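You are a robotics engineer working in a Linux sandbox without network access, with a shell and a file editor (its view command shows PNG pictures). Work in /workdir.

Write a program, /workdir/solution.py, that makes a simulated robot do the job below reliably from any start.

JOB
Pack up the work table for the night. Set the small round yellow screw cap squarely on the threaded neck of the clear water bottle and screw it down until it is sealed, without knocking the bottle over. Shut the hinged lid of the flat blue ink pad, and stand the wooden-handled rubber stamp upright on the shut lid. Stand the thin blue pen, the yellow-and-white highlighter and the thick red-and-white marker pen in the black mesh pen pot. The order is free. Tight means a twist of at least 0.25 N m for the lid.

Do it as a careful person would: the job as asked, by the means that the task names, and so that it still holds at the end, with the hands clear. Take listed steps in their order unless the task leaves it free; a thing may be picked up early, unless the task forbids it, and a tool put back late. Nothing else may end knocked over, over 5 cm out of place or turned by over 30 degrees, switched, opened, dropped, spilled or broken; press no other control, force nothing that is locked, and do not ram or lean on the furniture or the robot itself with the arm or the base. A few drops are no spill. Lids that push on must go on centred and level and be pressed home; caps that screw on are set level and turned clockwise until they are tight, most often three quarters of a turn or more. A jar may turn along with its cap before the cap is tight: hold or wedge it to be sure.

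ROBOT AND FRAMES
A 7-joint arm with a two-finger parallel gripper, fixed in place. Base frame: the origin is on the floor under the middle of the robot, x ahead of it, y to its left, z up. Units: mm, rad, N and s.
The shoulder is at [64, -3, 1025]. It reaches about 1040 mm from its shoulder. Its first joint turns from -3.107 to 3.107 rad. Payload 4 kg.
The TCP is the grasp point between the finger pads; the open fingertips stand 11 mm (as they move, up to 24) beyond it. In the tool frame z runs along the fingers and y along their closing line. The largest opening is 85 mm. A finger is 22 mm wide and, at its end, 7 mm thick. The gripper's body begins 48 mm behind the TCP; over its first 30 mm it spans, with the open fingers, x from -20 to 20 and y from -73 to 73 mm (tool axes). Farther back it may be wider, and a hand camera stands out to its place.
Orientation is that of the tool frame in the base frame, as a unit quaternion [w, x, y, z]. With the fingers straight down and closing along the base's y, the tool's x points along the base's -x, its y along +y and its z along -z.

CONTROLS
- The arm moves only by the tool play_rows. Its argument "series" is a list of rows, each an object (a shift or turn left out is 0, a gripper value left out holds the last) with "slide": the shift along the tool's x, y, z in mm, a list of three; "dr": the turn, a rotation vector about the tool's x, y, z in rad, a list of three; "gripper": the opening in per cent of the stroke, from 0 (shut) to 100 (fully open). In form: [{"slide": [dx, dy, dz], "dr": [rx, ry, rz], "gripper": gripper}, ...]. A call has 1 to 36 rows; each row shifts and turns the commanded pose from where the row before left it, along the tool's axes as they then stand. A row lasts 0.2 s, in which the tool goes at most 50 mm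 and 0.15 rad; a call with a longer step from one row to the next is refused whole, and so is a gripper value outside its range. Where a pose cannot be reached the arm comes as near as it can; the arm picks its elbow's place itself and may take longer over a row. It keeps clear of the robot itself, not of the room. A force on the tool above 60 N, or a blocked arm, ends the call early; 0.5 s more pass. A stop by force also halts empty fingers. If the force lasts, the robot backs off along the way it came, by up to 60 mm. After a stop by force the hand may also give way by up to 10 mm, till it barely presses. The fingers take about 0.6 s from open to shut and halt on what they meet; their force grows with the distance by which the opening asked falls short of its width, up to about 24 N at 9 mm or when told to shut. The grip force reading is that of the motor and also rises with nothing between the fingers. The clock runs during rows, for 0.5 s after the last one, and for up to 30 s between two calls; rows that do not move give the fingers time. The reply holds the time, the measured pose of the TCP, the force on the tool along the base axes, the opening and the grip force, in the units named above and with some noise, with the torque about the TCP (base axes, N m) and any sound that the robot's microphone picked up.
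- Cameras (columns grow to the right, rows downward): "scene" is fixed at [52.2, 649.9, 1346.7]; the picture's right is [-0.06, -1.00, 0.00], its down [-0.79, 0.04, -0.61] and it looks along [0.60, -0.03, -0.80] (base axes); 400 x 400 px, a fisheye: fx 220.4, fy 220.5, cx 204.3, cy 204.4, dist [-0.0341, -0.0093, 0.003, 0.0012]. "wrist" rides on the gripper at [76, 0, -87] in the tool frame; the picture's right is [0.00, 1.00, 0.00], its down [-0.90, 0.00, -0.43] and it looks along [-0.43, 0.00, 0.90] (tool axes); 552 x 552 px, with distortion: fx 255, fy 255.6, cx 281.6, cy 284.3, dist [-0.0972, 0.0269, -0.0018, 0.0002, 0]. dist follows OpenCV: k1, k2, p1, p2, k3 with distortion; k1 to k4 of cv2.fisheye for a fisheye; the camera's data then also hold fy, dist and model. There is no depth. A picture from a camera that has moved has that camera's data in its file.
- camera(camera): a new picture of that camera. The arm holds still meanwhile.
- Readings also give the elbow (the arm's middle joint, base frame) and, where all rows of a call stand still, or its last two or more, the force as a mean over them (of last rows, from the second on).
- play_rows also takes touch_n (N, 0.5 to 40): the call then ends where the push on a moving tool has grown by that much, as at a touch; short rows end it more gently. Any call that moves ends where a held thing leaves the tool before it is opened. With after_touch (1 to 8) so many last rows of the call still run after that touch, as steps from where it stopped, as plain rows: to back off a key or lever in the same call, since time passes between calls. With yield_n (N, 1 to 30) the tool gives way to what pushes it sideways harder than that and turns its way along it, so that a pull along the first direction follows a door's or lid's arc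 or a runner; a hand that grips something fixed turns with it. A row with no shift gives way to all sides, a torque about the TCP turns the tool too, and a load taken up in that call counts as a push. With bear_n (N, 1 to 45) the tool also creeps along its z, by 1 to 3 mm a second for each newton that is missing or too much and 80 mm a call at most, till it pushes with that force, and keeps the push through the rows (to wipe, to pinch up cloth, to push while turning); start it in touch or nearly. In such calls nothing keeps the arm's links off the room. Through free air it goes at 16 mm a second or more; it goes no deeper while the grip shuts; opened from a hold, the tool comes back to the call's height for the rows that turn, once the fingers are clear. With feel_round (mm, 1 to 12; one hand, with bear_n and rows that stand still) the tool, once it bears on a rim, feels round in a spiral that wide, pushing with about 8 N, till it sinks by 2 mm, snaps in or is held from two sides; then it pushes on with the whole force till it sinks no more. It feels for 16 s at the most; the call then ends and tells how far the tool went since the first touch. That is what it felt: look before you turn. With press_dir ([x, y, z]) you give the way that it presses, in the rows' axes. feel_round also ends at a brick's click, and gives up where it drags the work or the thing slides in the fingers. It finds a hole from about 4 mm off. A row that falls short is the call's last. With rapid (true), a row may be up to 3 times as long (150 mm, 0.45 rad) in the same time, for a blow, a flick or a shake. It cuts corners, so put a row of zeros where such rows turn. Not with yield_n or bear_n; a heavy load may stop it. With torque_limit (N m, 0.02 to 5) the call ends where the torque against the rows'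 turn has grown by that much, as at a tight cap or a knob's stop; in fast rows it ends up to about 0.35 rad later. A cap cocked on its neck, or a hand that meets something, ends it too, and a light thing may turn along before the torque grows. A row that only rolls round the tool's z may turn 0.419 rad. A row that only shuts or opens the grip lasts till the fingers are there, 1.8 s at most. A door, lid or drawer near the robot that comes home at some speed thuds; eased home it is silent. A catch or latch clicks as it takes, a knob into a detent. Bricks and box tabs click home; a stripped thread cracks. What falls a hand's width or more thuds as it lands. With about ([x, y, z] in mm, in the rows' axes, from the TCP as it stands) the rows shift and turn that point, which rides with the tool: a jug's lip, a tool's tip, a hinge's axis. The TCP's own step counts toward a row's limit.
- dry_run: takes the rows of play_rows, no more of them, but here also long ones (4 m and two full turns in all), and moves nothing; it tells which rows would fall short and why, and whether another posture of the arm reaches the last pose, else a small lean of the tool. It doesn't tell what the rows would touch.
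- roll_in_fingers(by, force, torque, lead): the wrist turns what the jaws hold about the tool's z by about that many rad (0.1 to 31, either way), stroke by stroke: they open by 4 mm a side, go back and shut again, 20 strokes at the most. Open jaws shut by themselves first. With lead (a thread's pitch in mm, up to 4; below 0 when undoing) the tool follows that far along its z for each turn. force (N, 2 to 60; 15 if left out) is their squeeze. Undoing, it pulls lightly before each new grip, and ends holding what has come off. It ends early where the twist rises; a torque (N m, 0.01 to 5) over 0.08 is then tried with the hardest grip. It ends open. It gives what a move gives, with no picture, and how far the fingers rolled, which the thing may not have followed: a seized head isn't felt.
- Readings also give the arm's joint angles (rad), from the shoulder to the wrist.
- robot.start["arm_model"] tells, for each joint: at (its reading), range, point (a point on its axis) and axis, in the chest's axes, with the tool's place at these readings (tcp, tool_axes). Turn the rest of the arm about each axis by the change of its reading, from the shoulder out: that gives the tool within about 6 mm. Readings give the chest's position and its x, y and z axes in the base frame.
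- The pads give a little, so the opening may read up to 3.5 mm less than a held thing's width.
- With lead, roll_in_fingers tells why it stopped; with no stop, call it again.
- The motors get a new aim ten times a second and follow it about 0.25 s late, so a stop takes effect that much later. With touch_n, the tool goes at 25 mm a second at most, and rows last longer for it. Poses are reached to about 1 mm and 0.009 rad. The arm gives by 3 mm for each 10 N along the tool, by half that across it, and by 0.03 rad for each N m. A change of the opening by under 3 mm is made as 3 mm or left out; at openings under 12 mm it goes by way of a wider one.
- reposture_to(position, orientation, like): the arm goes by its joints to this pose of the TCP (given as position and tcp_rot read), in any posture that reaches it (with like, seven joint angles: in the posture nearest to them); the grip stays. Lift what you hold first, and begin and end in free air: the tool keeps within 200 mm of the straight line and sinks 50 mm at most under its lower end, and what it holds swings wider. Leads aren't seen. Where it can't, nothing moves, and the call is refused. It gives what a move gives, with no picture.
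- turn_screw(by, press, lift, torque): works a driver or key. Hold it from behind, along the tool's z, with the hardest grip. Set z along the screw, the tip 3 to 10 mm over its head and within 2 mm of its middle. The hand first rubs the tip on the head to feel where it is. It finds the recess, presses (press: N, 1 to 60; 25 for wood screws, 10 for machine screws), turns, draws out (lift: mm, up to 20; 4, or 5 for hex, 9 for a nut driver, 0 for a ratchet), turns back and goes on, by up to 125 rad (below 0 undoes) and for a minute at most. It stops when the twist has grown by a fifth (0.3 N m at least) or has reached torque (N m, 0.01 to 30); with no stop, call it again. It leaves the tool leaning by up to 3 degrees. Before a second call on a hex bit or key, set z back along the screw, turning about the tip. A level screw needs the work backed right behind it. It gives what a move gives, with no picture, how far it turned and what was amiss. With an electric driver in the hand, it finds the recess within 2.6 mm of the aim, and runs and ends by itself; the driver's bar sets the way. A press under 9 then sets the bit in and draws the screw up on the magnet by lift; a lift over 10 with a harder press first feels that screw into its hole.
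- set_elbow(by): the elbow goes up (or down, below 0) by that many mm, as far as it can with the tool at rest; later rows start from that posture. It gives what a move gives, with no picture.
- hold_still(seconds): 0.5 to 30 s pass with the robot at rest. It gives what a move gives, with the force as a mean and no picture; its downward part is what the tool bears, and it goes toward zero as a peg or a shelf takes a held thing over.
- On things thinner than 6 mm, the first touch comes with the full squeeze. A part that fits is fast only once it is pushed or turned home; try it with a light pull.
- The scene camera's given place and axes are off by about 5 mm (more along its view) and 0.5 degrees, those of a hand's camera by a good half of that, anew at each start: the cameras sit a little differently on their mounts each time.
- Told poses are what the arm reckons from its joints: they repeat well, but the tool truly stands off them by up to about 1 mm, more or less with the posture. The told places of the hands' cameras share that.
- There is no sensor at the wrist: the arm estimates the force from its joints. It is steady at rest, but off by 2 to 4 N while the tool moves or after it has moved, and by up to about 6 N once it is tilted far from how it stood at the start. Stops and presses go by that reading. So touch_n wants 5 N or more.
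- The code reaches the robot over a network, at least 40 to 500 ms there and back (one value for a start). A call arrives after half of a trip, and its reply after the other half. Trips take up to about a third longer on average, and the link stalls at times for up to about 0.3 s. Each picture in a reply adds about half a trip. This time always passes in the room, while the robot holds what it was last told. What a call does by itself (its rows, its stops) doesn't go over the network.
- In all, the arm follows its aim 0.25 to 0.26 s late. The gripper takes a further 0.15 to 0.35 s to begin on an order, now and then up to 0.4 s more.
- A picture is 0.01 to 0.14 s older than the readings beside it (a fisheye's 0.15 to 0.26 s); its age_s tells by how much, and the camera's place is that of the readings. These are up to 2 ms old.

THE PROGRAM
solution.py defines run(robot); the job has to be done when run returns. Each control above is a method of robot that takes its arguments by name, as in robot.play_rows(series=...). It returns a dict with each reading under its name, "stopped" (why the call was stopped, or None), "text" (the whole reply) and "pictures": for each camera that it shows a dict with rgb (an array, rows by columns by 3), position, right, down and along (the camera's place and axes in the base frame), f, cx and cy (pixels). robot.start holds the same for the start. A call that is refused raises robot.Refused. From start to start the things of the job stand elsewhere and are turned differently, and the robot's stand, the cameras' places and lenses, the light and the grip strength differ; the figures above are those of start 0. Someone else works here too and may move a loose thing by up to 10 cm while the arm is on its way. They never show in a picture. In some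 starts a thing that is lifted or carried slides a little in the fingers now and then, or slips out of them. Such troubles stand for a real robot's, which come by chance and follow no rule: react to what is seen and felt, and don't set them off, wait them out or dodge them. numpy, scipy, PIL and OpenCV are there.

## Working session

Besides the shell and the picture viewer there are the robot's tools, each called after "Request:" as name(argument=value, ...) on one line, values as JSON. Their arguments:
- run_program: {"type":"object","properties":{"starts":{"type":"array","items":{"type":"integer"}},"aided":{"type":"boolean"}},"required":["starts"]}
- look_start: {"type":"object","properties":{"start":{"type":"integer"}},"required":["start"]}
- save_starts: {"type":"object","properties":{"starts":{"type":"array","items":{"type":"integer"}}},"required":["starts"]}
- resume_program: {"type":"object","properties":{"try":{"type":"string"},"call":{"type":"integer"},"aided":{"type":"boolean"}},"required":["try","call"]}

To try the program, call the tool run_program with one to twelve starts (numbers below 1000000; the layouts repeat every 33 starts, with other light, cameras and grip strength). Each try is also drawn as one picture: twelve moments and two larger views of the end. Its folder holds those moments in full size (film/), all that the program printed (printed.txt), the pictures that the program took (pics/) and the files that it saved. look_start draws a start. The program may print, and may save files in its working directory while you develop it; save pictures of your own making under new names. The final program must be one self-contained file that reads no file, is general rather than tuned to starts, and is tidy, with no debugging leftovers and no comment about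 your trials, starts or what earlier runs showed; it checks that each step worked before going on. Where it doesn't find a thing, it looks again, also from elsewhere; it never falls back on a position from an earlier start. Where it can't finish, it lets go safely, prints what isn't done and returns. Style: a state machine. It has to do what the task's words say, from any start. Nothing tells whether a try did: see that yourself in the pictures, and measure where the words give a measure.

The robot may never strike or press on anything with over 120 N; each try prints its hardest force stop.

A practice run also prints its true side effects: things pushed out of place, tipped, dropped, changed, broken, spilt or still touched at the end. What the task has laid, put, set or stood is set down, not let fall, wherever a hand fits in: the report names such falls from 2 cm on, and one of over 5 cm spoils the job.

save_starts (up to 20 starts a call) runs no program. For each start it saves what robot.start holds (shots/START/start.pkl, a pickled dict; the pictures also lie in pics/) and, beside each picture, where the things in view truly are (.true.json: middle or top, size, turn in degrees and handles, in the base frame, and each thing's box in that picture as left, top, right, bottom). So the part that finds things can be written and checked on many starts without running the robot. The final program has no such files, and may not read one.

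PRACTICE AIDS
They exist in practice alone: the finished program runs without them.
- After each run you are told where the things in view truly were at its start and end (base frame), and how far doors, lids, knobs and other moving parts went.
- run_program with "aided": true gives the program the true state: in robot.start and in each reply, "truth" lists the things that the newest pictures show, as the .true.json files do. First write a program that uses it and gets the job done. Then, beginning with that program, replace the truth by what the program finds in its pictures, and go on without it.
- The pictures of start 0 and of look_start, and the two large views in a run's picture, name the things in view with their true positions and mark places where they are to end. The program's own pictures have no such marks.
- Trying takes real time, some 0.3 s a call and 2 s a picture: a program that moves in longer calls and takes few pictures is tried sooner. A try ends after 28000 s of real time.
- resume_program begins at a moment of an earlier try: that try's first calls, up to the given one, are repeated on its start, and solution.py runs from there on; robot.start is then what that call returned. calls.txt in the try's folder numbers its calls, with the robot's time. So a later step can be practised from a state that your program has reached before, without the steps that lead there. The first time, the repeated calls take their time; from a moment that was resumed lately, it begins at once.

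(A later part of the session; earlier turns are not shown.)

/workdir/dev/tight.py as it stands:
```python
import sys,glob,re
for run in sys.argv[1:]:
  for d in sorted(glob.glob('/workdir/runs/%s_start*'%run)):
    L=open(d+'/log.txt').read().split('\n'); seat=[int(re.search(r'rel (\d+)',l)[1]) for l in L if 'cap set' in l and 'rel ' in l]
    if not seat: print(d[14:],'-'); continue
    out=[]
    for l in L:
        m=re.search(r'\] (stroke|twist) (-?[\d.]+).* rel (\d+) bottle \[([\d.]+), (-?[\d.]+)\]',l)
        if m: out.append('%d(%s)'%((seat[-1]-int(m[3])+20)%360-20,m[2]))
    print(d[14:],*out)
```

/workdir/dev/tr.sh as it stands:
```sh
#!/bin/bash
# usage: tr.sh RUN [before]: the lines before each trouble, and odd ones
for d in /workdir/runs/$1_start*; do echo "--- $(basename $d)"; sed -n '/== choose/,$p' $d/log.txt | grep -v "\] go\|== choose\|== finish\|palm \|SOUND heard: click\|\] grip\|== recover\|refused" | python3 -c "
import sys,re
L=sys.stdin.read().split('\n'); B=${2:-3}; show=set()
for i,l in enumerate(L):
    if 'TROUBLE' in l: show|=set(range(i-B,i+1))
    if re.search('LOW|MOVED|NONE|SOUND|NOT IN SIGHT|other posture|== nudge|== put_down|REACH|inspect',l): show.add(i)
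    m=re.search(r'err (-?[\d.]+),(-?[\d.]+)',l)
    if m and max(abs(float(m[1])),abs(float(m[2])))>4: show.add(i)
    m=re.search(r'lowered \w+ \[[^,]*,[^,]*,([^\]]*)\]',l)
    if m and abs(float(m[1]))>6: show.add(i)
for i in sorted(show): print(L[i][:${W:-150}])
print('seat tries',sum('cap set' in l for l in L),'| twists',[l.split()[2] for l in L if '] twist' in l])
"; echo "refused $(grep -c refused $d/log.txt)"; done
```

```bash
cd /workdir && ls && bash dev/tr.sh 060 2>&1 | head -60 && python3 dev/tight.py 060 | cut -c1-260
```

```text
bak
dev
pics
runs
shots
solution.py
src
src_v1
start0
tab.py
--- 060_start208
seat tries 1 | twists ['0.25', '0.40']
refused 0
--- 060_start210
[331] find CAP 0.71/0.00 [557.9,200.]    err -2.1,0.0,0.8 tilt 0 v44 LOW
[345] came down True 0.20 [-0.9,-1.8,-0.7]
[359] held CAP 0.99 bias [-0.08,-1.66,0.02] change [0.,0.,0.] px 2.2 true [-0.58,0.06,-0.27] v48
[362] STOPPED stopped in row 1: the held thing left the tool; the commanded pose is now the measured one
[362] TROUBLE it slipped out of the fingers
[373] find OPEN_CAP 0.97/0.96 [548.1,240.7]   {'CAP_ON_EDGE': 0.89} err -10.9,45.7,-15.0 tilt 21 v50 
[380] inspect ('OPEN_CAP', 0.99, 2051, 0.0, 0.0) ('OPEN_CAP', 0.99, 1756, 5.9, 0.0) ('CAP_ON_EDGE', 0.85, 1492, 0.0, 0.0) ('CAP_ON_EDGE', 0.85, 1247, 
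[380] find OPEN_CAP 0.99/0.00 [548.4,240.3]   {'CAP_ON_EDGE': 0.85} err -10.6,45.3,-15.0 tilt 21 v52 
[386] find OPEN_CAP 0.94/0.00 [548.7,239.5]    err -10.3,44.5,-15.0 tilt 21 v53 
[396] MOVED lid [559.0, 195.0, 802.0] -> [548.0, 239.0, 787.0] -89.00 127.00 180
[399] == put_down cap
[439] == put_down cap
[858] twist 0.07 30 [771.2,200.9,997.5] rel 232 bottle [771.0, 199.0] yaw -64 tilt 0 cap [771.0, 199.0, 990.0] tilt 0 []
[888] find CAPPED_BOTTLE 0.99/0.00 [769.2,200.]    err -0.8,-0.0 v81 
[888] twist 0.13 33 [770.4,201.3,997.5] rel 232 bottle [770.0, 200.0] yaw -114 tilt 0 cap [770.0, 200.0, 990.0] tilt 0 []
[888] TROUBLE the twist on the cap stays too low
[897] inspect ('CAPPED_BOTTLE', 0.98, 2188, 0.0, 0.0) ('BOTTLE', 0.61, 717, 0.0, 0.0)
[1103] twist 0.09 18 [762.5,200.8,997.5] rel 232 bottle [763.0, 200.0] yaw -53 tilt 0 cap [763.0, 200.0, 990.0] tilt 0 []
[1135] find CAPPED_BOTTLE 0.98/0.00 [760.,199.3]    err -1.0,0.3 v94 
[1135] twist 0.11 21 [760.9,200.3,997.5] rel 231 bottle [761.0, 199.0] yaw -103 tilt 0 cap [761.0, 199.0, 990.0] tilt 0 []
[1135] TROUBLE the twist on the cap stays too low
[1145] inspect ('CAPPED_BOTTLE', 0.98, 2187, 0.0, 0.0) ('BOTTLE', 0.6, 716, 0.0, 0.0)
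[1339] twist 0.18 18 [748.6,196.9,997.5] rel 232 bottle [749.0, 195.0] yaw -41 tilt 0 cap [749.0, 195.0, 990.0] tilt 0 []
[1372] find CAPPED_BOTTLE 0.98/0.00 [745.1,195.4]    err -0.9,0.4 v107 
[1372] twist 0.22 21 [745.8,196.6,997.5] rel 232 bottle [746.0, 195.0] yaw -91 tilt 0 cap [746.0, 195.0, 990.0] tilt 0 []
[1372] TROUBLE the twist on the cap stays too low
seat tries 1 | twists ['-0.08', '-0.05', '-0.09', '-0.14', '-0.05', '-0.03', '0.02', '0.13', '0.05', '0.07', '0.13', '0.14', '0.26', '0.22', '0.19', '0.17', '0.09', '0.11', '0.30', '0.24', '0.20', '0.18', '0.14', '0.18', '0.22']
refused 0
--- 060_start216
[123] came down True -1.87 [2.7,-0.1,0.1]
[126] held MARKER 0.87 bias [-0.31,3.48,-0.01] change [0.,0.,0.] px 1.8 true [1.84,-0.24,1.15] v22
[127] STOPPED stopped in row 3: the held thing left the tool; the commanded pose is now the measured one
[127] TROUBLE it slipped out of the fingers
[142] inspect ('MARKER', 0.88, 3898, 0.0, 0.0) ('MARKER', 0.88, 3894, 0.0, 0.0) ('MARKER', 0.88, 3881, 0.0, 0.0) ('MARKER', 0.88, 3247, -0.6, 0.0)
seat tries 1 | twists ['0.22', '0.28']
refused 1
--- 060_start221
[326] came down True 0.18 [0.7,1.6,1.1]
[328] held CAP 0.97 bias [0.25,0.1,0.] change [0.,0.,0.] px 0.5 true [0.6,0.16,0.7] v46
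[331] STOPPED stopped in row 3: the held thing left the tool; the commanded pose is now the measured one
[331] TROUBLE it slipped out of the fingers
[344] inspect ('OPEN_CAP', 0.99, 2010, 0.0, 0.0) ('OPEN_CAP', 0.99, 1722, 5.8, 0.0) ('CAP_ON_EDGE', 0.81, 1445, 0.0, 0.0) ('CAP_ON_EDGE', 0.82, 1213, 
[360] == put_down cap
[403] == put_down cap
seat tries 2 | twists ['0.22', '0.18', '0.17', '0.33']
refused 2
--- 060_start222
[82] came down False -0.33 [1.6,-1.7,0.8]
[85] held STAMP 0.87 bias [1.52,-1.06,0.14] change [0.,0.,0.] px 3.9 true [0.69,-0.18,0.5] v15
[88] STOPPED stopped in row 3: the held thing left the tool; the commanded pose is now the measured one
[88] TROUBLE it slipped out of the fingers
[101] inspect ('STAMP', 0.95, 1267, 0.0, 0.0) ('STAMP', 0.95, 1056, 0.6, 0.0) ('STAMP_ON_END', 0.71, 382, 0.0, 0.0) ('LYING_STAMP', 0.67, 328, 0.0, 0.
[307] MOVED highlighter [690.0, 79.0, 851.0] -> [694.0, 105.0, 850.0] 83.00 77.00 158
seat tries 4 | twists ['0.22', '0.35']
refused 0
--- 060_start225
060_start208 215(3.80) 271(0.25) 271(0.40)
060_start210 42(0.80) 91(-0.08) 142(-0.05) 191(-0.09) 242(-0.14) 264(-0.05) 267(-0.03) 270(0.02) 271(0.13) 270(0.05) 270(0.07) 270(0.13) 271(0.14) 270(0.26) 270(0.22) 271(0.19) 271(0.17) 270(0.09) 271(0.11) 271(0.30) 271(0.24) 271(0.20) 271(0.18) 270(0.14) 270
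060_start216 214(3.80) 263(0.22) 271(0.28)
060_start221 214(3.80) 271(0.22) 271(0.18) 270(0.17) 271(0.33)
060_start222 214(3.80) 270(0.22) 270(0.35)
060_start225 214(3.80) 265(0.13) 269(0.13) 270(0.24) 269(0.31)
060_start226 208(3.80) 269(0.25) 269(0.34)
060_start234 214(3.80) 270(0.39) 270(0.31)
060_start241 205(3.80) 270(0.27) 270(0.32)
060_start243 41(0.80) 91(-0.01) 141(0.08) 190(0.04) 240(0.01) 264(0.08) 268(0.13) 270(0.23) 269(0.32)
060_start247 97(1.80) 210(-0.09) 269(0.08) 270(0.33)
060_start258 143(3.80) 256(-0.05) 338(0.04) -16(0.24) -16(0.35)
```

```bash
cd /workdir && cat src/80_job.py
```

```text
# ---------------------------------------------------------------------------- ways to handle the things

PEN_GRIPS = (114.0, 102.0, 85.0, 65.0, 45.0, 25.0)
FLIP_TILT = 0.95
NUDGES = (75.0, 30.0)


def grasps(seen):
    """Ways to grip a loose thing as it rests: each a cost, and poses of the hand that all hold it alike."""
    form, origin, axis = seen.form, seen.pose.p, seen.pose.R[:, 2]
    tip = fingertip(form.width)
    if form is STAMP:
        for tilt in (0.0, 0.25, 0.45, 0.65, 0.85, -0.4):
            yield 3.0 * abs(tilt), [Pose.putting((0.0, 0.0, 6.0), origin, aimed(heading, tilt)) for heading in HEADINGS]
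    elif form in (CAP, OPEN_CAP):
        for tilt in (0.0, 0.25, 0.4, 0.55, 0.7, FLIP_TILT, -0.3, -0.55):
            inset = FINGER_HALF_WIDTH * max(1.0 - abs(tilt) / 0.7, 0.1)
            point = ((inset - FINGER_HALF_WIDTH) * np.sign(tilt), 0.0, tip)
            place = at_height(origin, seen.support + 1.5 + inset * math.sin(abs(tilt)))
            yield 8.0 * abs(tilt) + 4.0 * (tilt < 0.0), [Pose.putting(point, place, aimed(heading, tilt))
                                                         for heading in HEADINGS]
    elif form is CAP_ON_EDGE:
        for side, tilt in itertools.product((1.0, -1.0), (FLIP_TILT, 0.0, 0.45, -0.45)):
            point = (6.0, 0.0, tip) if tilt == FLIP_TILT else (0.0, 0.0, tip - 8.0)
            yield 4.0 - 3.0 * side - tilt, [Pose.putting(point, origin - 2.0 * side * axis,
                                                         aimed(bearing(-side * axis), tilt))]
    elif form in PENS:
        for grip, end, tilt in itertools.product(PEN_GRIPS, (-1.0, 1.0), (0.0, 0.3, 0.45, 0.6, 0.85, -0.4)):
            if end * axis[2] < 0.4:
                cost = (PEN_GRIPS[0] - grip) / 6.0 + 0.5 * ((end > 0) != (form is THIN_PEN)) + 3.0 * abs(tilt - 0.45)
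                place = origin + (form.radius - grip) * end * axis - (form.rest - 1.0) * UP
                yield cost, [Pose.putting((-FINGER_HALF_WIDTH * np.sign(tilt), 0.0, tip), place,
                                          aimed(bearing(end * axis), tilt))]
    else:
        for side, tilt in itertools.product((1.0, -1.0), (-0.65, -0.45, -0.25, 0.0, 0.45, 0.65, 0.85, 1.0)):
            depth = (form.rest - 1.5 - FINGER_HALF_WIDTH * abs(math.sin(tilt))) / math.cos(tilt)
            yield 2.0 * abs(tilt + 0.6 if side > 0 else tilt - 0.85) + (side < 0), [
                Pose.putting((0.0, 0.0, tip - depth), origin, aimed(bearing(side * axis), tilt))]


def pick_path(grasp):
    return [grasp.backed(110.0), grasp.raised(28.0), grasp, grasp.raised(30.0), grasp.raised(30.0).backed(60.0)]


def centring_paths(grasp, cap):
    """Paths that first grip the cap at right angles to the grasp that lifts it, leaning alike or from above."""
    above = Pose.putting((0.0, 0.0, fingertip(CAP.width)), cap - 5.0 * UP, aimed(bearing(grasp.R[:, 0])))
    for along, side in itertools.product((grasp, above), (-1.0, 1.0)):
        across, half = (along.swung(side * share * math.pi * UP, cap) for share in (0.5, 0.25))
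        yield [*pick_path(across)[:3], half, along, *pick_path(grasp)[2:]]


def stroke(middle, about, span):
    """The poses of one clockwise stroke about an upright axis, with middle halfway through."""
    return [middle.swung(-angle * UP, about) for angle in np.linspace(-span / 2, span / 2, 3 + int(span / 0.7))]


def looks_at_neck(neck, R):
    """Three poses over the neck that differ by quarter turns about the hand's axis; the last has orientation R."""
    look = Pose.putting((0.0, 0.0, 92.0), neck, R)
    return [look.swung(share * math.pi * R[:, 2], look.p) for share in (1.0, 0.5, 0.0)]


def lid_ways(scene):
    """Come down behind the lid with shut fingers, and follow it round its hinge; press a fallen lid in its middle."""
    seen = scene.known[PAD]
    opened, lever = (seen.lid, 58.0) if seen.form is PAD and seen.lid > 0.3 else (0.0, LID_REACH / 2)
    tip = box((-FINGER_HALF_WIDTH, FINGER_HALF_WIDTH), (-7.5, 7.5), (fingertip(0.0) - 12.0, fingertip(0.0)))
    back = seen.pose.carrying(lid_pose(min(opened, math.pi / 2))).R[:, 2]
    plans, angles = [], np.linspace(opened, 0.0, 2 + int(3.0 * opened))
    for quarter, tilt in itertools.product(np.arange(0.0, 4.0, 0.5), (0.0, -0.25, 0.25, -0.5, 0.5, 0.7)):
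        heading = seen.heading + quarter * math.pi / 2
        R, arc = aimed(heading, tilt), []
        for angle in angles:
            lid = seen.pose.carrying(lid_pose(angle))
            pose = Pose.putting((0.0, 0.0, fingertip(0.0)), lid.to_base((0.0, -lever, 0.0)), R)
            arc.append(pose.shifted((LID_THICKNESS - lid.to_tool(pose.to_base(tip))[:, 2].min()) * lid.R[:, 2]))
        over_lid = max(R[:, 2] @ back, 0.0)
        behind = arc[0].shifted((16.0 + 25.0 * over_lid) * back)
        look = Pose.putting(HAND_CAMERA, seen.pose.p + 250.0 * UP - 150.0 * math.tan(tilt) * level(heading), R)
        cost = 2.0 * abs(tilt) + 4.0 * over_lid + quarter % 1.0 + 1.2 * max(level(heading) @ back, 0.0)
        plans.append(Plan([look, behind.raised(45.0), behind, *arc], cost, angles))
    return plans


def stamp_ways(scene, hold):
    """Look at the pad past the stamp, then come down on its middle."""
    plans, tilt = [], np.clip(hold.numbers[2], -0.3, 0.3)
    for heading in HEADINGS:
        stand = hold.setting(scene.place(PAD, PAD_HEIGHT + STAMP.rest), heading)
        camera = scene.place(PAD) - 290.0 * aimed(heading, tilt + 0.1)[:, 2]
        look = Pose.putting(HAND_CAMERA, camera, aimed(heading, tilt))
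        above = stand.raised(30.0)
        plans.append(Plan([look, look.towards(above, 0.5), above, stand, stand.backed(70.0)]))
    return plans


def pen_standing(scene, hold, heading):
    """The hand's pose with the pen on the middle of the pot's floor, and how far the fingers are then too low."""
    middle = hold.setting(scene.place(POT, POT_FLOOR + hold.form.radius), heading, (0.0, math.pi))
    return middle, max(scene.table + POT_RIM + 4.0 - lowest_tip(middle, hold.form.width), 0.0)


def pen_ways(scene, hold):
    """Lower the pen into a free part of the pot, the fingers staying above its rim; fill it from the far side."""
    fingers, plans = np.vstack([finger_balls(hold.form.width + opened) for opened in (0.0, 12.0)]), []
    spots = np.array([share * (POT_INSIDE - hold.form.width / 2 - 9.0) * level(angle)
                      for share in (0.5, 1.0) for angle in HEADINGS])

    def crowding(balls, scale):
        gaps = np.linalg.norm((spots[:, None] + balls[:, :3])[..., None, :2] - scene.in_pot, axis=3) - balls[:, 3:]
        return np.exp(-gaps.min(axis=(1, 2), initial=40.0) / scale)

    for heading in HEADINGS:
        middle, short = pen_standing(scene, hold, heading)
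        if short > 12.0:
            return []
        hand = np.column_stack([middle.to_base(fingers[:, :3]) - scene.place(POT), fingers[:, 3]])
        costs = (6.0 * crowding(np.array([(0.0, 0.0, 0.0, hold.form.width / 2)]), 4.0)
                 + 3.0 * crowding(hand[hand[:, 2] - hand[:, 3] < PEN_TOPS], 4.0) - 0.02 * spots @ middle.R[:, 2])
        spot = spots[np.argmin(costs)]
        stand = middle.shifted(spot + short * UP)
        above = stand.raised(150.0)
        for side in (-1.0, 1.0):
            look = above.swung(-math.copysign(0.55, above.R[2, 0]) * above.R[:, 1], above.p)
            look = look.shifted(75.0 * side * above.R[:, 1])
            plans.append(Plan([look, above, stand.raised(75.0), stand, stand.backed(60.0)],
                              min(costs.min(), 10.0), (heading, spot)))
    return plans


def cap_ways(scene, hold):
    """Look at the neck from two sides, then come down on it and turn as far as the arm can."""
    seat, plans = scene.place(BOTTLE, CAP_SEAT + CAP.rest), []
    for heading, span in itertools.product(HEADINGS, (3.8, 1.8, 0.8)):
        poses = stroke(hold.setting(seat, heading), seat, span)
        plans.append(Plan([*looks_at_neck(scene.place(BOTTLE, BOTTLE.rest), poses[0].R), poses[0].raised(25.0), *poses],
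                          1.0 / span, span))
    return plans


def likeliest_seat(misses, doubt):
    """Where to try the cap next, from where it should sit, after it met the rim at these offsets.

    If it has not slid in the fingers as supposed, it should sit at the offset doubt.
    """
    step, clearance = 0.2, 0.8
    offsets = np.dstack(np.meshgrid(*[np.arange(-5.0, 5.1, step)] * 2, [0.0]))

    def distances(offset):
        return np.linalg.norm((offsets - offset)[..., :2], axis=2)

    belief = np.exp(-distances(0.0)) + 0.4 * bool(misses) * np.exp(-distances(doubt))
    for miss in misses:
        belief *= 1.0 - 0.9 * np.exp(-(distances(miss) / clearance) ** 4)
    return offsets.reshape(-1, 3)[np.argmax(gaussian_filter(belief, 0.55 / step))]


def palm_ways(scene):
    """Press on the cap with the palm, flat or, at arm's length, with its edge; then turn."""
    top, plans = scene.place(BOTTLE, SEALED_TOP), []
    tilts_and_spans = ((0.0, 2.0), (0.0, 0.9), (0.3, 0.9), (0.45, 0.9), (0.6, 0.9))
    for heading, (tilt, span) in itertools.product(HEADINGS, tilts_and_spans):
        if DEV.get("tilt", tilt) != tilt: continue  #DEV
        point = PALM - (PALM_HALF_WIDTH * (tilt > 0.0), 0.0, 0.0)
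        poses = stroke(Pose.putting(point, top, aimed(heading, tilt)), top, span)
        plans.append(Plan([*looks_at_neck(top, poses[0].R), poses[0].raised(15.0), *poses],
                          8.0 * tilt + 2.0 / span, (point, span)))
    return plans


def table_ways(scene, hold, form):
    """Set the thing down in this form, where it was taken or where a loose thing lay at first.

    If its form stays the same, the aim is a handier place: another one, with much room round it.
    A thing that lies has to end turned so that its best grasp can be reached.
    """
    plans, from_table = [], hold.origin[2] < scene.table + hold.form.rest + 4.0
    places = [place for place in scene.free_places if all(apart(place, lost) > 100.0 for lost in scene.lost.values())]
    for place in places + ([hold.origin] if from_table else []):
        cost = apart(place, hold.origin) / 100.0
        if form is hold.form:
            room = min(gap([(*place[:2], 0.0)], scene.posts()), 200.0)
            cost = 20.0 + 5.0 * (cost < 0.4) - room / 100.0 + scene.planner.random.uniform(0.0, 1.0)
        for heading in HEADINGS:
            stand = hold.setting(at_height(place, scene.table + form.rest), heading, (form.pitch, -form.pitch))
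            short = max(scene.table + 1.0 - lowest_tip(stand, form.width), 0.0)
            stand = stand.raised(short)
            if short < 8.0:
                plans.append(Plan([stand.raised(35.0), stand, stand.raised(35.0).backed(50.0)], cost, form))
    if form.headings > 1:
        picks = []
        for i, plan in enumerate(plans):
            _, best = min(grasps(hold.left_at(plan.poses[1], form, scene.table)), key=lambda group: group[0])
            picks.append(Plan(pick_path(best[0]), detail=i))
        handy = {pick.detail for pick in scene.planner.rank(picks, form.width + 21.0, scene.posts(), least_room=10.0)}
        plans = [replace(plan, cost=plan.cost + 8.0 * (i not in handy)) for i, plan in enumerate(plans)]
    return plans


def righting_ways(scene, hold):
    """Set a thing that has fallen over down a quarter turn nearer to upright."""
    return table_ways(scene, hold, RIGHTED[hold.form]) if hold.form in RIGHTED else []


def nudge_ways(scene, thing):
    """Push a thing that cannot be gripped where it lies towards a place with more room, with the shut fingers."""
    seen, others = scene.known[thing], scene.posts([thing])
    own, plans = np.array(seen.form.posts_at(seen.pose)), []
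    tip = fingertip(0.0)
    for direction, length, point in itertools.product(HEADINGS, NUDGES, (own[[0, -1]] + own.mean(0)) / 2):
        ahead = level(direction)
        gaps = [gap(own[:, :3] + distance * ahead, others) for distance in np.linspace(0.0, length, 8)]
        if min(gaps) < min(gaps[0], 15.0) - 3.0:
            continue
        behind = at_height(point, seen.support + 3.0)
        while gap([(*behind[:2], 17.0)], own) < 0.0:
            behind -= 3.0 * ahead
        end = seen.pose.p + length * ahead
        cost = (min(apart(end, place) for place in scene.free_places) - min(gaps[-1], 100.0)
                + 2.0 * max(apart(end, scene.shoulder) - 560.0, 0.0)
                + 3.0 * max(scene.planner.front - end[0], 0.0)) / 25.0
        for heading, tilt in itertools.product(HEADINGS, (0.0, -0.3, 0.3, -0.55, 0.55, 0.85)):
            start = Pose.putting((-FINGER_HALF_WIDTH * np.sign(tilt), 0.0, tip), behind, aimed(heading, tilt))
            stop = start.shifted(length * ahead)
            poses = [start.backed(110.0), start.raised(45.0), start, start.towards(stop, 0.5), stop, stop.backed(60.0)]
            plans.append(Plan(poses, cost + 2.0 * abs(tilt) + abs(math.cos(heading - direction))))
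    return plans


# ---------------------------------------------------------------------------- the job

TASKS = {PAD: "shutting the ink pad", STAMP: "standing the stamp on the pad",
         **{pen: f"standing the {pen.name} in the pot" for pen in PENS}, CAP: "sealing the bottle"}
GOALS = {PAD: PAD, CAP: BOTTLE, STAMP: PAD, **dict.fromkeys(PENS, POT)}
TRIES = 12
TIGHT = 0.25
PALM_FORCE = 48.0
THREAD_PITCH, THREAD_TURN = 4.0, 1.5 * math.pi
SEAT_TRIES = 28


class Job:
    """The state machine. Each state is a method that does one step, checks it and returns the next state.

    survey -> choose -> shut_lid
                     -> pick -> set_cap -> screw_cap -> tighten_cap
                             -> set_stamp, stand_pen, or put_down (to turn it over or to grip it better)
                             -> nudge (where it cannot be gripped)
                     -> search (for a thing that is not where it was), recheck (when a task keeps failing)
                     -> review, when nothing is left to do
    Each branch leads back to choose; a Trouble in any state leads there by way of recover.
    """

    def __init__(self, robot):
        self.scene = Scene(robot)
        self.arm = self.scene.arm
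        self.task = None
        self.retry = None
        self.done = set()
        self.failures = dict.fromkeys([None, *TASKS], 0)
        self.rechecks = dict.fromkeys(TASKS, 0)
        self.forms = {PAD: PAD, BOTTLE: BOTTLE, POT: POT}
        self.screwed = 0.0
        self.span = 0.0

    def run(self):
        state = self.survey
        while state:
            say("==", state.__name__, self.task.name if self.task else "")  #DEV
            try:
                state = state()
            except Trouble as trouble:
                print(f"Trouble with {TASKS.get(self.task, 'looking round')}: {trouble}.")
                say("TROUBLE", trouble)  #DEV
                self.failures[self.task] += 1
                state = self.recover if self.failures[self.task] < TRIES + 3 else None
                if DEV.get("stop"): return  #DEV
        self.let_go()
< truncated lines 280-456 >
...     plans += direct
        return plans

    def pick(self):
        arm, scene, thing = self.arm, self.scene, self.task
        arm.open_to(thing.width + 21.0)
        try:
            plan = scene.approach(thing, self.pick_ways, self.touched())
        except NoWay:
            return self.nudge
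        rise = self.come_down(plan.poses[2])
        *poses, lifted, away = (pose.raised(rise) for pose in plan.poses[2:])
        if len(poses) > 1:
            self.centre_cap(poses)
        else:
            self.grip()
        scene.hold, arm.carrying, self.retry = Hold(scene.known.pop(thing), arm.pose), True, plan.detail
        scene.photograph()
        arm.move(lifted, 10.0)
        arm.move(away)
        return plan.detail

    def come_down(self, grasp):
        """Lower the open fingers round the thing, and return how much higher than planned they have to stay.

        Where they are to end close over what the thing lies on, they touch that first, to learn its height.
        """
        arm, scene = self.arm, self.scene
        support = scene.known[self.task].support
        low = lowest_tip(grasp, self.task.width) < support + 4.0
        goal = grasp.raised(support - lowest_tip(grasp, arm.opening)) if low else grasp
        arm.move_exactly(grasp.raised(28.0))
        scene.confirm(self.task)
        touched = (arm.feel_to(goal.raised(7.0), force=7.0, step=5.0)
                   or arm.feel_to(goal.raised(-16.0 if low else 0.0), step=1.5))
        rise = arm.pose.p[2] - goal.p[2]
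        say("came down", touched, rise, arm.force)  #DEV
        if rise > 5.0:
            scene.lose(self.task, goal.p)
            scene.clutter.note_touch(arm.pose.to_base(finger_balls(arm.opening)[:4, :3]))
            raise Trouble("a finger came down on something")
        if touched and low and abs(support - scene.table) < 0.1:
            scene.note_table(support + rise)
        elif touched and not low:
            rise += 3.0
        arm.move_exactly(grasp.raised(rise))
        return rise

    def grip(self):
        self.arm.shut()
        say("grip", self.arm.width, self.arm.force)  #DEV
        if not -4.5 < self.arm.width - self.task.width < 3.5:
            self.scene.lose(self.task, self.arm.pose.p)
            raise Trouble("the fingers did not close on it squarely")

    def centre_cap(self, poses):
        """Grip the cap twice, at right angles, so that it ends centred in the hand both ways."""
        arm, scene = self.arm, self.scene
        self.grip()
        first = arm.pose
        arm.open_to(CAP.width + 18.0)
        for pose in poses[1:]:
            arm.move(pose)
        arm.move_exactly(poses[-1])
        self.grip()
        lines = np.array([first.R[:, 1], arm.pose.R[:, 1], UP])
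        x, y, _ = np.linalg.solve(lines, np.sum(lines * [first.p, arm.pose.p, scene.known[CAP].pose.p], axis=1))
        scene.known[CAP] = replace(scene.known[CAP], x=x, y=y)

    def lower(self, stand, slack):
        """Lower the held thing until it touches, which has to be within slack of the pose stand."""
        arm = self.arm
        touched = arm.feel_to(stand.raised(8.0), step=5.0) or arm.feel_to(stand.raised(-20.0), step=1.5)
        say("lowered", touched, arm.pose.p - stand.p, arm.force)  #DEV
        if not touched or abs(arm.pose.p[2] - stand.p[2]) > slack:
            raise Trouble("it did not touch down where it should")

    def release(self, away):
        """Let go of what stands on its support, and draw the hand away by this shift."""
        arm, scene = self.arm, self.scene
        scene.lose(self.task, arm.pose.to_base(scene.hold.pose.p))
        opening, scene.hold = scene.hold.form.width + 14.0, None
        arm.open_to(opening)
        arm.withdraw(away)

    def put_down(self):
        """Set the held thing on the table, nearer to upright if that can be done, to take it up again from there."""
        arm, scene, hold = self.arm, self.scene, self.scene.hold
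        plan = scene.go(righting_ways(scene, hold) + table_ways(scene, hold, hold.form))
        self.lower(plan.poses[1], 20.0)
        left = hold.left_at(arm.pose, plan.detail, scene.table)
        self.release(40.0 * UP)
        scene.known[self.task] = left
        self.failures[self.task] += plan.detail is hold.form
        return self.choose

    def nudge(self):
        """Push the thing to where it can be gripped, and look for it there."""
        arm, scene, thing = self.arm, self.scene, self.task
        arm.shut()
        _, above, start, _, stop, _ = scene.go(nudge_ways(scene, thing), self.touched()).poses
        arm.move(above)
        place = scene.place(thing)
        scene.lose(thing, place)
        if not arm.feel_to(start.raised(-20.0), step=2.0) or arm.pose.p[2] > start.p[2] + 3.0:
            raise Trouble("the fingers do not get down beside it")
        arm.withdraw(3.5 * UP, 2.0)
        arm.feel_to(arm.aim.shifted(stop.p - start.p), force=10.0, step=4.0)
        scene.lose(thing, place + arm.pose.p - start.p)
        arm.withdraw(0.1 * (start.p - stop.p))
        arm.withdraw(-60.0 * start.R[:, 2])
        self.failures[thing] += 1
        return self.choose

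    # ---- the ink pad and the stamp

    def shut_lid(self):
        """Push the lid over bit by bit, seeing that the pad stays put while the felt is in sight; press it home."""
        arm, scene = self.arm, self.scene
        arm.shut()
        plan = scene.approach(PAD, lambda: lid_ways(scene), without=[PAD])
        _, above, behind, *arc = plan.poses
        arm.move(above)
        if arm.feel_to(behind, force=7.0, step=5.0):
            raise Trouble("the fingers came down on something")
        scene.confirm(PAD)
        arm.clicked = False
        for angle, pose in zip(plan.detail, arc[:-1]):
            if arm.feel_to(pose, force=15.0, step=5.0):
                break
            if angle > 1.2:
                scene.known[PAD] = replace(scene.known[PAD], lid=angle)
                scene.confirm(PAD)
        arm.feel_to(arc[-1].raised(-8.0), step=2.0)
        for force in (20.0, 42.0):
            arm.bear(force, [arm.aim] * 8)
            say("lid pressed", arm.force, lowest_tip(arm.pose, 0.0) - scene.table, arm.clicked)  #DEV
            if arm.clicked:
                break
        height = lowest_tip(arm.pose, 0.0) - scene.table
        arm.withdraw(50.0 * UP)
        self.change_form(PAD, SHUT_PAD)
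        if abs(height - PAD_HEIGHT) > 6.0 or not scene.track(PAD, [scene.overlook(scene.place(PAD), 260.0)]):
            scene.lose(PAD, scene.place(PAD))
            raise Trouble("the lid is not shut")
        return self.finish_task

    def set_stamp(self):
        arm, scene = self.arm, self.scene
        *_, above, stand, _ = scene.approach(PAD, lambda: stamp_ways(scene, scene.hold), without=[PAD]).poses
        arm.move_exactly(above)
        scene.confirm(PAD)
        self.lower(stand, 10.0)
        self.release(-70.0 * stand.R[:, 2])
        self.change_form(PAD, STAMPED_PAD)
        if not self.stamp_stands():
            raise Trouble("the stamp does not stand on the lid")
        return self.finish_task

    def stamp_stands(self):
        """Look whether the stamp stands upright near the middle of the shut lid."""
        scene = self.scene
        views = scene.look_round(scene.place(PAD, 40.0), 250.0)
        scene.lose(STAMP, scene.place(PAD))
        if not scene.track(PAD, views):
            scene.lose(PAD, scene.place(PAD))
            return False
        return scene.accept(STAMP, search([STAMP], views, scene.table + PAD_HEIGHT, scene.place(PAD), 15.0))

    # ---- the pens

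    def stand_pen(self):
        arm, scene = self.arm, self.scene
        plan = scene.approach(POT, lambda: pen_ways(scene, scene.hold), without=[POT])
        heading, spot = plan.detail
        arm.move(plan.poses[1])
        scene.photograph()
        middle, short = pen_standing(scene, scene.hold, heading)
        stand = middle.shifted(spot + short * UP)
        if short > 15.0 or stand.off(plan.poses[3])[1] > 0.25:
            raise Trouble("the pen has slid in the fingers")
        say("spot", spot, stand.R[:, 2], len(scene.in_pot))  #DEV
        arm.move(stand.raised(150.0))
        scene.in_pot = np.vstack([scene.in_pot, spot[:2]])
        self.lower(stand, 15.0)
        scene.confirm(POT, 18.0)
        self.release(-60.0 * stand.R[:, 2])
        self.change_form(POT, FILLED_POT)
        if self.task not in scene.look_into_pot():
            raise Trouble("the pen is not seen in the pot")
        return self.finish_task

    # ---- the cap

    def twisting(self, start, point, course):
        """Rows that turn the hand clockwise about a point of it and press that point down.

        The course lists (angle from start, force). Each row leads the hand by as much as the arm gives under
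        that force, so that nothing pushes the bottle sideways.
        """
        shift, bend = self.scene.planner.kinematics.give(self.arm.q, point)
        turned_to = [(start.swung(-angle * UP, start.to_base(point)), force) for angle, force in course]
        return [Pose(pose.p - force * shift, turn(-force * bend) @ pose.R) for pose, force in turned_to]

    def set_cap(self):
        """Feel for the height of the neck's rim; then lower the cap on the neck, until it sinks past that height."""
        arm, scene = self.arm, self.scene
        plan = scene.approach(BOTTLE, lambda: cap_ways(scene, scene.hold), without=[BOTTLE])
        scene.pinpoint(BOTTLE, plan.poses[:3])
        heading, self.span = bearing(plan.poses[4].R[:, 0]), plan.detail
        neck = scene.place(BOTTLE, NECK_TOP + CAP.rest)
        aside = scene.hold.setting(neck + 4.0 * level(heading + math.pi / 2), heading)
        arm.move(aside.raised(20.0))
        scene.photograph()
        self.lower(aside, 12.0)
        doubt = -aside.R @ scene.hold.note_touch(arm.pose.p[2] - aside.p[2])
        rim, misses = scene.hold.setting(neck, heading), []
        rim = rim.raised(arm.pose.p[2] - rim.p[2])
        while len(misses) < SEAT_TRIES:
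            arm.withdraw(4.0 * UP, 3.0)
            arm.move_exactly(rim.raised(4.0).shifted(likeliest_seat(misses, doubt)), 5.0, within=0.6)
            touched = arm.feel_to(arm.aim.raised(-26.0), step=1.2)
            say("cap set", touched, arm.pose.p - rim.p, arm.force, rel_yaw(self))  #DEV
            if not touched:
                break
            if arm.pose.p[2] < rim.p[2] - 4.2:
                x, y, _ = arm.pose.to_base(scene.hold.pose.p)
                scene.known[BOTTLE] = replace(scene.known[BOTTLE], x=x, y=y)
                return self.screw_cap
            misses.append(arm.pose.p - rim.p)
        raise Trouble("the cap does not sit on the neck")

    def screw_cap(self):
        """Start the cap on its thread with the fingers."""
        arm, scene = self.arm, self.scene
        start, point = arm.pose, scene.hold.pose.p
        course = [(0.0, 5.0), (0.0, 10.0)] + [(angle, 10.0) for angle in np.arange(0.0, self.span, 0.08)]
        rows = self.twisting(start, point, course + [(course[-1][0], force) for force in (5.0, 0.0)])
        arm.play([row.raised(-THREAD_PITCH * min(i * 0.08, self.span) / (2 * math.pi)) for i, row in enumerate(rows)])
        say("stroke", self.span, arm.pose.to_base(point) - scene.place(BOTTLE, CAP.rest), arm.force, rel_yaw(self))  #DEV
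        self.screwed = self.span
        self.change_form(BOTTLE, CAPPED_BOTTLE)
        self.release(-60.0 * arm.pose.R[:, 2])
        return self.tighten_cap

    def tighten_cap(self):
        """Turn the cap with the palm, pressing so hard that the table holds the bottle until the cap is tight."""
        arm, scene = self.arm, self.scene
        arm.open_to(STROKE)
        plan = scene.approach(BOTTLE, lambda: palm_ways(scene), without=[BOTTLE])
        correction = scene.pinpoint(BOTTLE, plan.poses[:3])
        (point, span), look, twists = plan.detail, plan.poses[2], []
        top = scene.place(BOTTLE, SEALED_TOP)
        for _ in range(math.ceil((max(THREAD_TURN - self.screwed, 0.0) + 5.5) / span)):
            twists += self.palm_stroke(Pose.putting(point, top, look.R), point, span)
            self.screwed += span
            arm.move(look)
            arm.rest()
            if not scene.track(BOTTLE, [scene.photograph()]):
                scene.lose(BOTTLE, top)
                raise Trouble("the cap is not seen on the bottle")
            top = scene.place(BOTTLE, SEALED_TOP) + correction
            say("twist", np.mean(twists[-12:]) if twists else 0, len(twists), top, rel_yaw(self))  #DEV
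            if self.screwed > THREAD_TURN + 1.5 and len(twists) >= 12 and np.mean(twists[-12:]) > TIGHT:
                print(f"The cap is tight: it holds a twist of {np.mean(twists[-12:]):.2f} N m.")
                return self.finish_task
        self.failures[CAP] += TRIES // 3
        raise Trouble("the twist on the cap stays too low")

    def palm_stroke(self, start, point, span):
        """One stroke of the palm, ending over where it began. Return the twists felt in its last part.

        At arm's length the full force can be kept only while the hand moves; the twist is felt at a lesser one,
        and the table's hold on the bottle is in proportion to the force.
        """
        arm = self.arm
        arm.move(start.backed(70.0))
        if arm.feel_to(start.raised(12.0), force=7.0, step=5.0):
            raise Trouble("a finger came down on something")
        arm.move_exactly(start.raised(12.0))
        arm.rest()
        idle = arm.twist(point)
        if not arm.feel_to(arm.aim.raised(-32.0), step=1.5) or abs(arm.pose.p[2] - start.p[2] + 2.0) > 7.0:
            raise Trouble("the palm does not meet the cap as it should")
        start = start.raised(arm.pose.p[2] - start.p[2])
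        steady = min(PALM_FORCE, GREATEST_LAG / np.linalg.norm(self.scene.planner.kinematics.give(arm.q, point)[0]))
        full = max(steady, PALM_FORCE - 5.0)
        stops, twists = np.linspace(0.7 * span, 0.97 * span, round(3.0 * span)), []
        course = [*np.linspace((0.0, 0.0), (0.15 * span, steady), 11)[1:]]
        for angle in np.linspace(0.15 * span, stops[0], 1 + round(5.5 * span))[1:]:
            course.append((angle, full if 0.3 * span < angle < stops[0] else (full + steady) / 2))
        course.append((stops[0] + 0.03, steady))
        for part in [course] + [[(angle, steady)] for angle in stops[1:]]:
            if arm.play(self.twisting(start, point, part)):
                break
            twists.append((arm.twist(point) - idle) * full / steady)
        else:
            say("palm", steady, arm.force, arm.pose.to_base(point) - start.to_base(point), idle, np.array(twists))  #DEV
            arm.play(self.twisting(start, point, np.linspace((stops[-1], steady), (span, 0.0), 9)[1:]))
        arm.withdraw(12.0 * UP, 5.0)
        arm.move(start.raised(12.0))
        arm.move(start.backed(60.0))
        return twists


def run(robot):
    Job(robot).run()
```

```bash
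cd /workdir && cat src/00_head.py src/20_arm.py
```

```text
"""Pack up the work table: cap on the bottle, stamp on the shut ink pad, pens in the pot.

The hand camera is calibrated against the table top, and each thing is found by fitting its
shape to the colours in the pictures. A state machine then works through the job: it looks
again just before every grasp and every set-down, and checks each step before it goes on.
Units are mm, rad and N, in the base frame unless a name says otherwise.
"""
import itertools
import math
from dataclasses import dataclass, replace

import cv2
import numpy as np
from scipy.ndimage import distance_transform_edt, gaussian_filter
from scipy.optimize import least_squares, minimize
from scipy.spatial.transform import Rotation

UP = np.array([0.0, 0.0, 1.0])


class Trouble(Exception):
    """A step did not work; the state machine decides what comes next."""


class NoWay(Trouble):
    """The arm cannot carry out any of the plans for a step."""


# ---------------------------------------------------------------------------- the arm

STROKE = 85.0
EMPTY = 4.0
FINGER_HALF_WIDTH = 11.0
PALM = np.array([0.0, 0.0, -48.0])
PALM_HALF_WIDTH = 20.0
HAND_CAMERA = np.array([76.0, 0.0, -87.0])
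JOINT_STIFFNESS = np.array([8.6, 8.6, 11.0, 11.0, 15.0, 15.0, 15.0]) * 1e5   # N mm for each rad
HAND_GIVE, HAND_BEND = np.array([0.15, 0.15, 0.3]), 3e-5                    # mm for each N, rad for each N mm
GREATEST_LAG = 31.5                                                         # beyond this, an arm at rest is "blocked"


def fingertip(width):
    """How far the fingertips stand beyond the TCP: they move on an arc as they close."""
    return 11.0 + 0.935 * (math.sqrt(57.15 ** 2 - (width / 2 - 4.9) ** 2) - 43.04)


def lowest_tip(pose, width):
    """The height of the lowest corner of the fingertips."""
    return pose.to_base([(side * FINGER_HALF_WIDTH, 0.0, fingertip(width)) for side in (-1, 1)])[:, 2].min()


class Kinematics:
    """Forward and inverse kinematics from the robot's own description, for many postures at once."""

    def __init__(self, start):
        model = start["arm_model"]
        chest, origin = np.array(start["chest axes"]).T, np.array(start["chest position"])
        self.axes = np.array(model["axis"]) @ chest.T
        self.axes /= np.linalg.norm(self.axes, axis=1)[:, None]
        self.points = np.array(model["point"]) @ chest.T + origin
        self.readings = np.array(model["at"])
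        self.limits = np.array(model["range"])
        self.tcp = chest @ model["tcp"] + origin
        self.tool = chest @ np.array(model["tool_axes"]).T
        tcp, tool, joints, _ = (part[0] for part in self.forward(np.zeros((1, 7))))
        self.straight_tool = tool
        self.shoulder = at_height(joints[0], joints[1, 2])
        self.upper_arm, self.forearm, self.hand = np.diff([*joints[[1, 3, 5], 2], tcp[2]])

    def forward(self, q):
        """The TCP, the tool's axes, and each joint's place and axis."""
        R, shift = np.tile(np.eye(3), (len(q), 1, 1)), np.zeros((len(q), 3))
        joints, axes = [], []
        for i, (axis, point) in enumerate(zip(self.axes, self.points)):
            joints.append(R @ point + shift)
            axes.append(R @ axis)
            R = R @ turn(np.outer(q[:, i] - self.readings[i], axis))
            shift = joints[-1] - R @ point
        return R @ self.tcp + shift, R @ self.tool, np.stack(joints, 1), np.stack(axes, 1)

    def pose(self, q):
        tcp, tool, _, _ = self.forward(q[None])
        return Pose(tcp[0], tool[0])

    def give(self, q, point):
        """How far the TCP shifts and turns for each newton that pushes a point of the tool up."""
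        tcp, tool, joints, axes = (part[0] for part in self.forward(q[None]))
        place = tcp + tool @ point
        bends = np.sum(axes * np.cross(place - joints, UP), axis=1) / JOINT_STIFFNESS
        return (bends @ np.cross(axes, tcp - joints) + tool @ (HAND_GIVE * tool[2]),
                bends @ axes + HAND_BEND * np.cross(place - tcp, UP))

    def solve(self, p, R, q, steps, keep_elbow=False):
        """The postures nearest to q that reach the poses, and whether they do so with room to spare."""
        for step in range(steps + 1):
            tcp, tool, joints, axes = self.forward(q)
            error = np.hstack([(p - tcp) / 300.0, turn_between(tool, R)])
            if step == steps:
                break
            J = np.concatenate([np.cross(axes, tcp[:, None] - joints) / 300.0, axes], 2)
            if keep_elbow:
                J[:, 2] = 0.0
            gram = np.swapaxes(J, 1, 2) @ J + 3e-4 * np.eye(6)
            change = (J @ np.linalg.solve(gram, error[..., None]))[..., 0]
            q = q + change * np.minimum(1.0, 0.4 / (np.abs(change).max(1) + 1e-9))[:, None]
        within = ((q > self.limits[:, 0] + 0.1) & (q < self.limits[:, 1] - 0.1)).all(1)
        return q, within & (q[:, 3] > 0.3) & (np.abs(error).max(1) < 0.004)

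    def postures(self, p, R, swivel):
        """Postures for the poses with the elbow up and the wrist bent forward; swivel sets the elbow aside."""
        wrist = p - self.hand * R[:, :, 2] - self.shoulder
        a, b = self.upper_arm, self.forearm
        span = np.clip(np.linalg.norm(wrist, axis=1), a - b + 1.0, a + b - 1.0)
        q = np.zeros((len(p), 7))
        q[:, 2] = swivel
        q[:, 3] = np.arccos((span ** 2 - a ** 2 - b ** 2) / (2 * a * b))
        ahead, rise = b * np.sin(q[:, 3]) * np.cos(swivel), a + b * np.cos(q[:, 3])
        aside = -b * np.sin(q[:, 3]) * np.sin(swivel)
        outward = np.sqrt(np.maximum(wrist[:, 0] ** 2 + wrist[:, 1] ** 2 - aside ** 2, 1.0))
        q[:, 0] = np.arctan2(wrist[:, 1], wrist[:, 0]) - np.arctan2(aside, outward)
        q[:, 1] = np.arctan2(outward, wrist[:, 2]) - np.arctan2(ahead, rise)
        forearm = self.forward(q)[1] @ self.straight_tool.T
        M = np.swapaxes(forearm, 1, 2) @ R @ self.straight_tool.T
        q[:, 4] = -np.arctan2(M[:, 1, 2], M[:, 0, 2])
        q[:, 5] = np.arccos(np.clip(M[:, 2, 2], -1.0, 1.0))
        q[:, 6] = -np.arctan2(M[:, 2, 1], -M[:, 2, 0])
        return self.solve(p, R, q, 6, keep_elbow=True)


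class Arm:
    """The robot's controls in terms of poses. It keeps the readings and the pose last commanded."""

    def __init__(self, robot):
        self.robot = robot
        self.carrying = False
        self.clicked = False
        self.read(robot.start)
        self.aim = self.pose
        self.opening = self.width

    def read(self, reply):
        w, x, y, z = reply["tcp_rot"]
        self.pose = Pose(np.array(reply["position"]), Rotation.from_quat([x, y, z, w]).as_matrix())
        self.q = np.array(reply["joint angles"])
        self.force = np.array(reply.get("mean force", reply["ft_force"]))
        self.torque = np.array(reply["torque"])
        self.width = reply["width"]
        self.stopped = reply["stopped"]
        self.clicked |= "heard: click" in reply["text"]
        note(self, reply)  #DEV
        if self.stopped:
            self.aim = self.pose
        if self.carrying and (self.width < EMPTY or "left the tool" in (self.stopped or "")):
            self.carrying = False
            raise Trouble("it slipped out of the fingers")

    def twist(self, point):
        """The torque on the hand about the upright line through a point of it, in N m."""
        return (self.torque - np.cross(self.pose.R @ point, self.force) / 1000.0)[2]

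    def play(self, poses, **options):
        """Play one row for each pose; tell whether the call was stopped on the way."""
        for first in range(0, len(poses), 36):
            path = [self.aim, *poses[first:first + 36]]
            rows = [{"slide": a.to_tool(b.p).tolist(), "dr": (turn_between(a.R, b.R) @ a.R).tolist()}
                    for a, b in zip(path, path[1:])]
            try:
                reply = self.robot.play_rows(series=rows, **options)
            except self.robot.Refused as refusal:
                raise Trouble(f"a move was refused ({refusal})") from refusal
            self.aim = path[-1]
            self.read(reply)
            if self.stopped:
                return True
        return False

    def steps_to(self, goal, step):
        distance, angle = self.aim.off(goal)
        count = max(1, math.ceil(distance / step), math.ceil(angle / 0.1))
        return [self.aim.towards(goal, (i + 1) / count) for i in range(count)]

    def check_arrival(self):
        distance, angle = self.pose.off(self.aim)
        if self.stopped or distance > 5.0 or angle > 0.04:
            say("off", distance, angle, self.pose.p - self.aim.p, turn_between(self.aim.R, self.pose.R), self.q, self.force)  #DEV
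            self.aim = self.pose
            raise Trouble("the hand did not get where it was sent")

    def move(self, goal, step=25.0):
        """Go in a straight line through free air."""
        self.play(self.steps_to(goal, step))
        self.check_arrival()

    def move_exactly(self, goal, step=25.0, within=0.7):
        self.move(goal, step)
        for _ in range(3):
            if self.pose.off(goal)[0] < within:
                break
            self.aim = self.aim.towards(self.pose, 0.6)
            self.move(goal)

    def withdraw(self, by, step=12.0):
        """Leave a contact by this shift, and take the commanded pose from the readings again."""
        goal = self.aim.shifted(by)
        for _ in range(3):
            if not self.play(self.steps_to(goal, step) + [goal]):
                break
        self.aim = self.pose

    def feel_to(self, goal, force=6.0, step=3.0):
        """Go gently towards goal; tell whether something was touched on the way."""
        return self.play(self.steps_to(goal, step), touch_n=force)

    def bear(self, force, poses):
        """Go through the poses while pushing straight down."""
        return self.play(poses, bear_n=force, press_dir=(-UP @ self.aim.R).tolist())

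    def open_to(self, opening):
        if abs(opening - self.opening) > 0.5:
            self.opening, self.carrying = opening, False
            self.read(self.robot.play_rows(series=[{"gripper": 100.0 * opening / STROKE}] * 2))

    def shut(self):
        self.open_to(0.0)

    def rest(self, seconds=0.5):
        self.read(self.robot.hold_still(seconds=seconds))

    def take_posture(self, q, pose):
        """Go by the joints to the posture q, which has this pose; tell whether the arm took it."""
        x, y, z, w = Rotation.from_matrix(pose.R).as_quat().tolist()
        try:
            reply = self.robot.reposture_to(position=pose.p.tolist(), orientation=[w, x, y, z], like=q.tolist())
        except self.robot.Refused:
            say("refused", self.q, q, pose.p, str(sys.exc_info()[1])[:200])  #DEV
            return False
        self.aim = pose
        self.read(reply)
        self.check_arrival()
        if np.abs(self.q - q).max() > 0.3: say("other posture", self.q, q)  #DEV
        return np.abs(self.q - q).max() < 0.3
```

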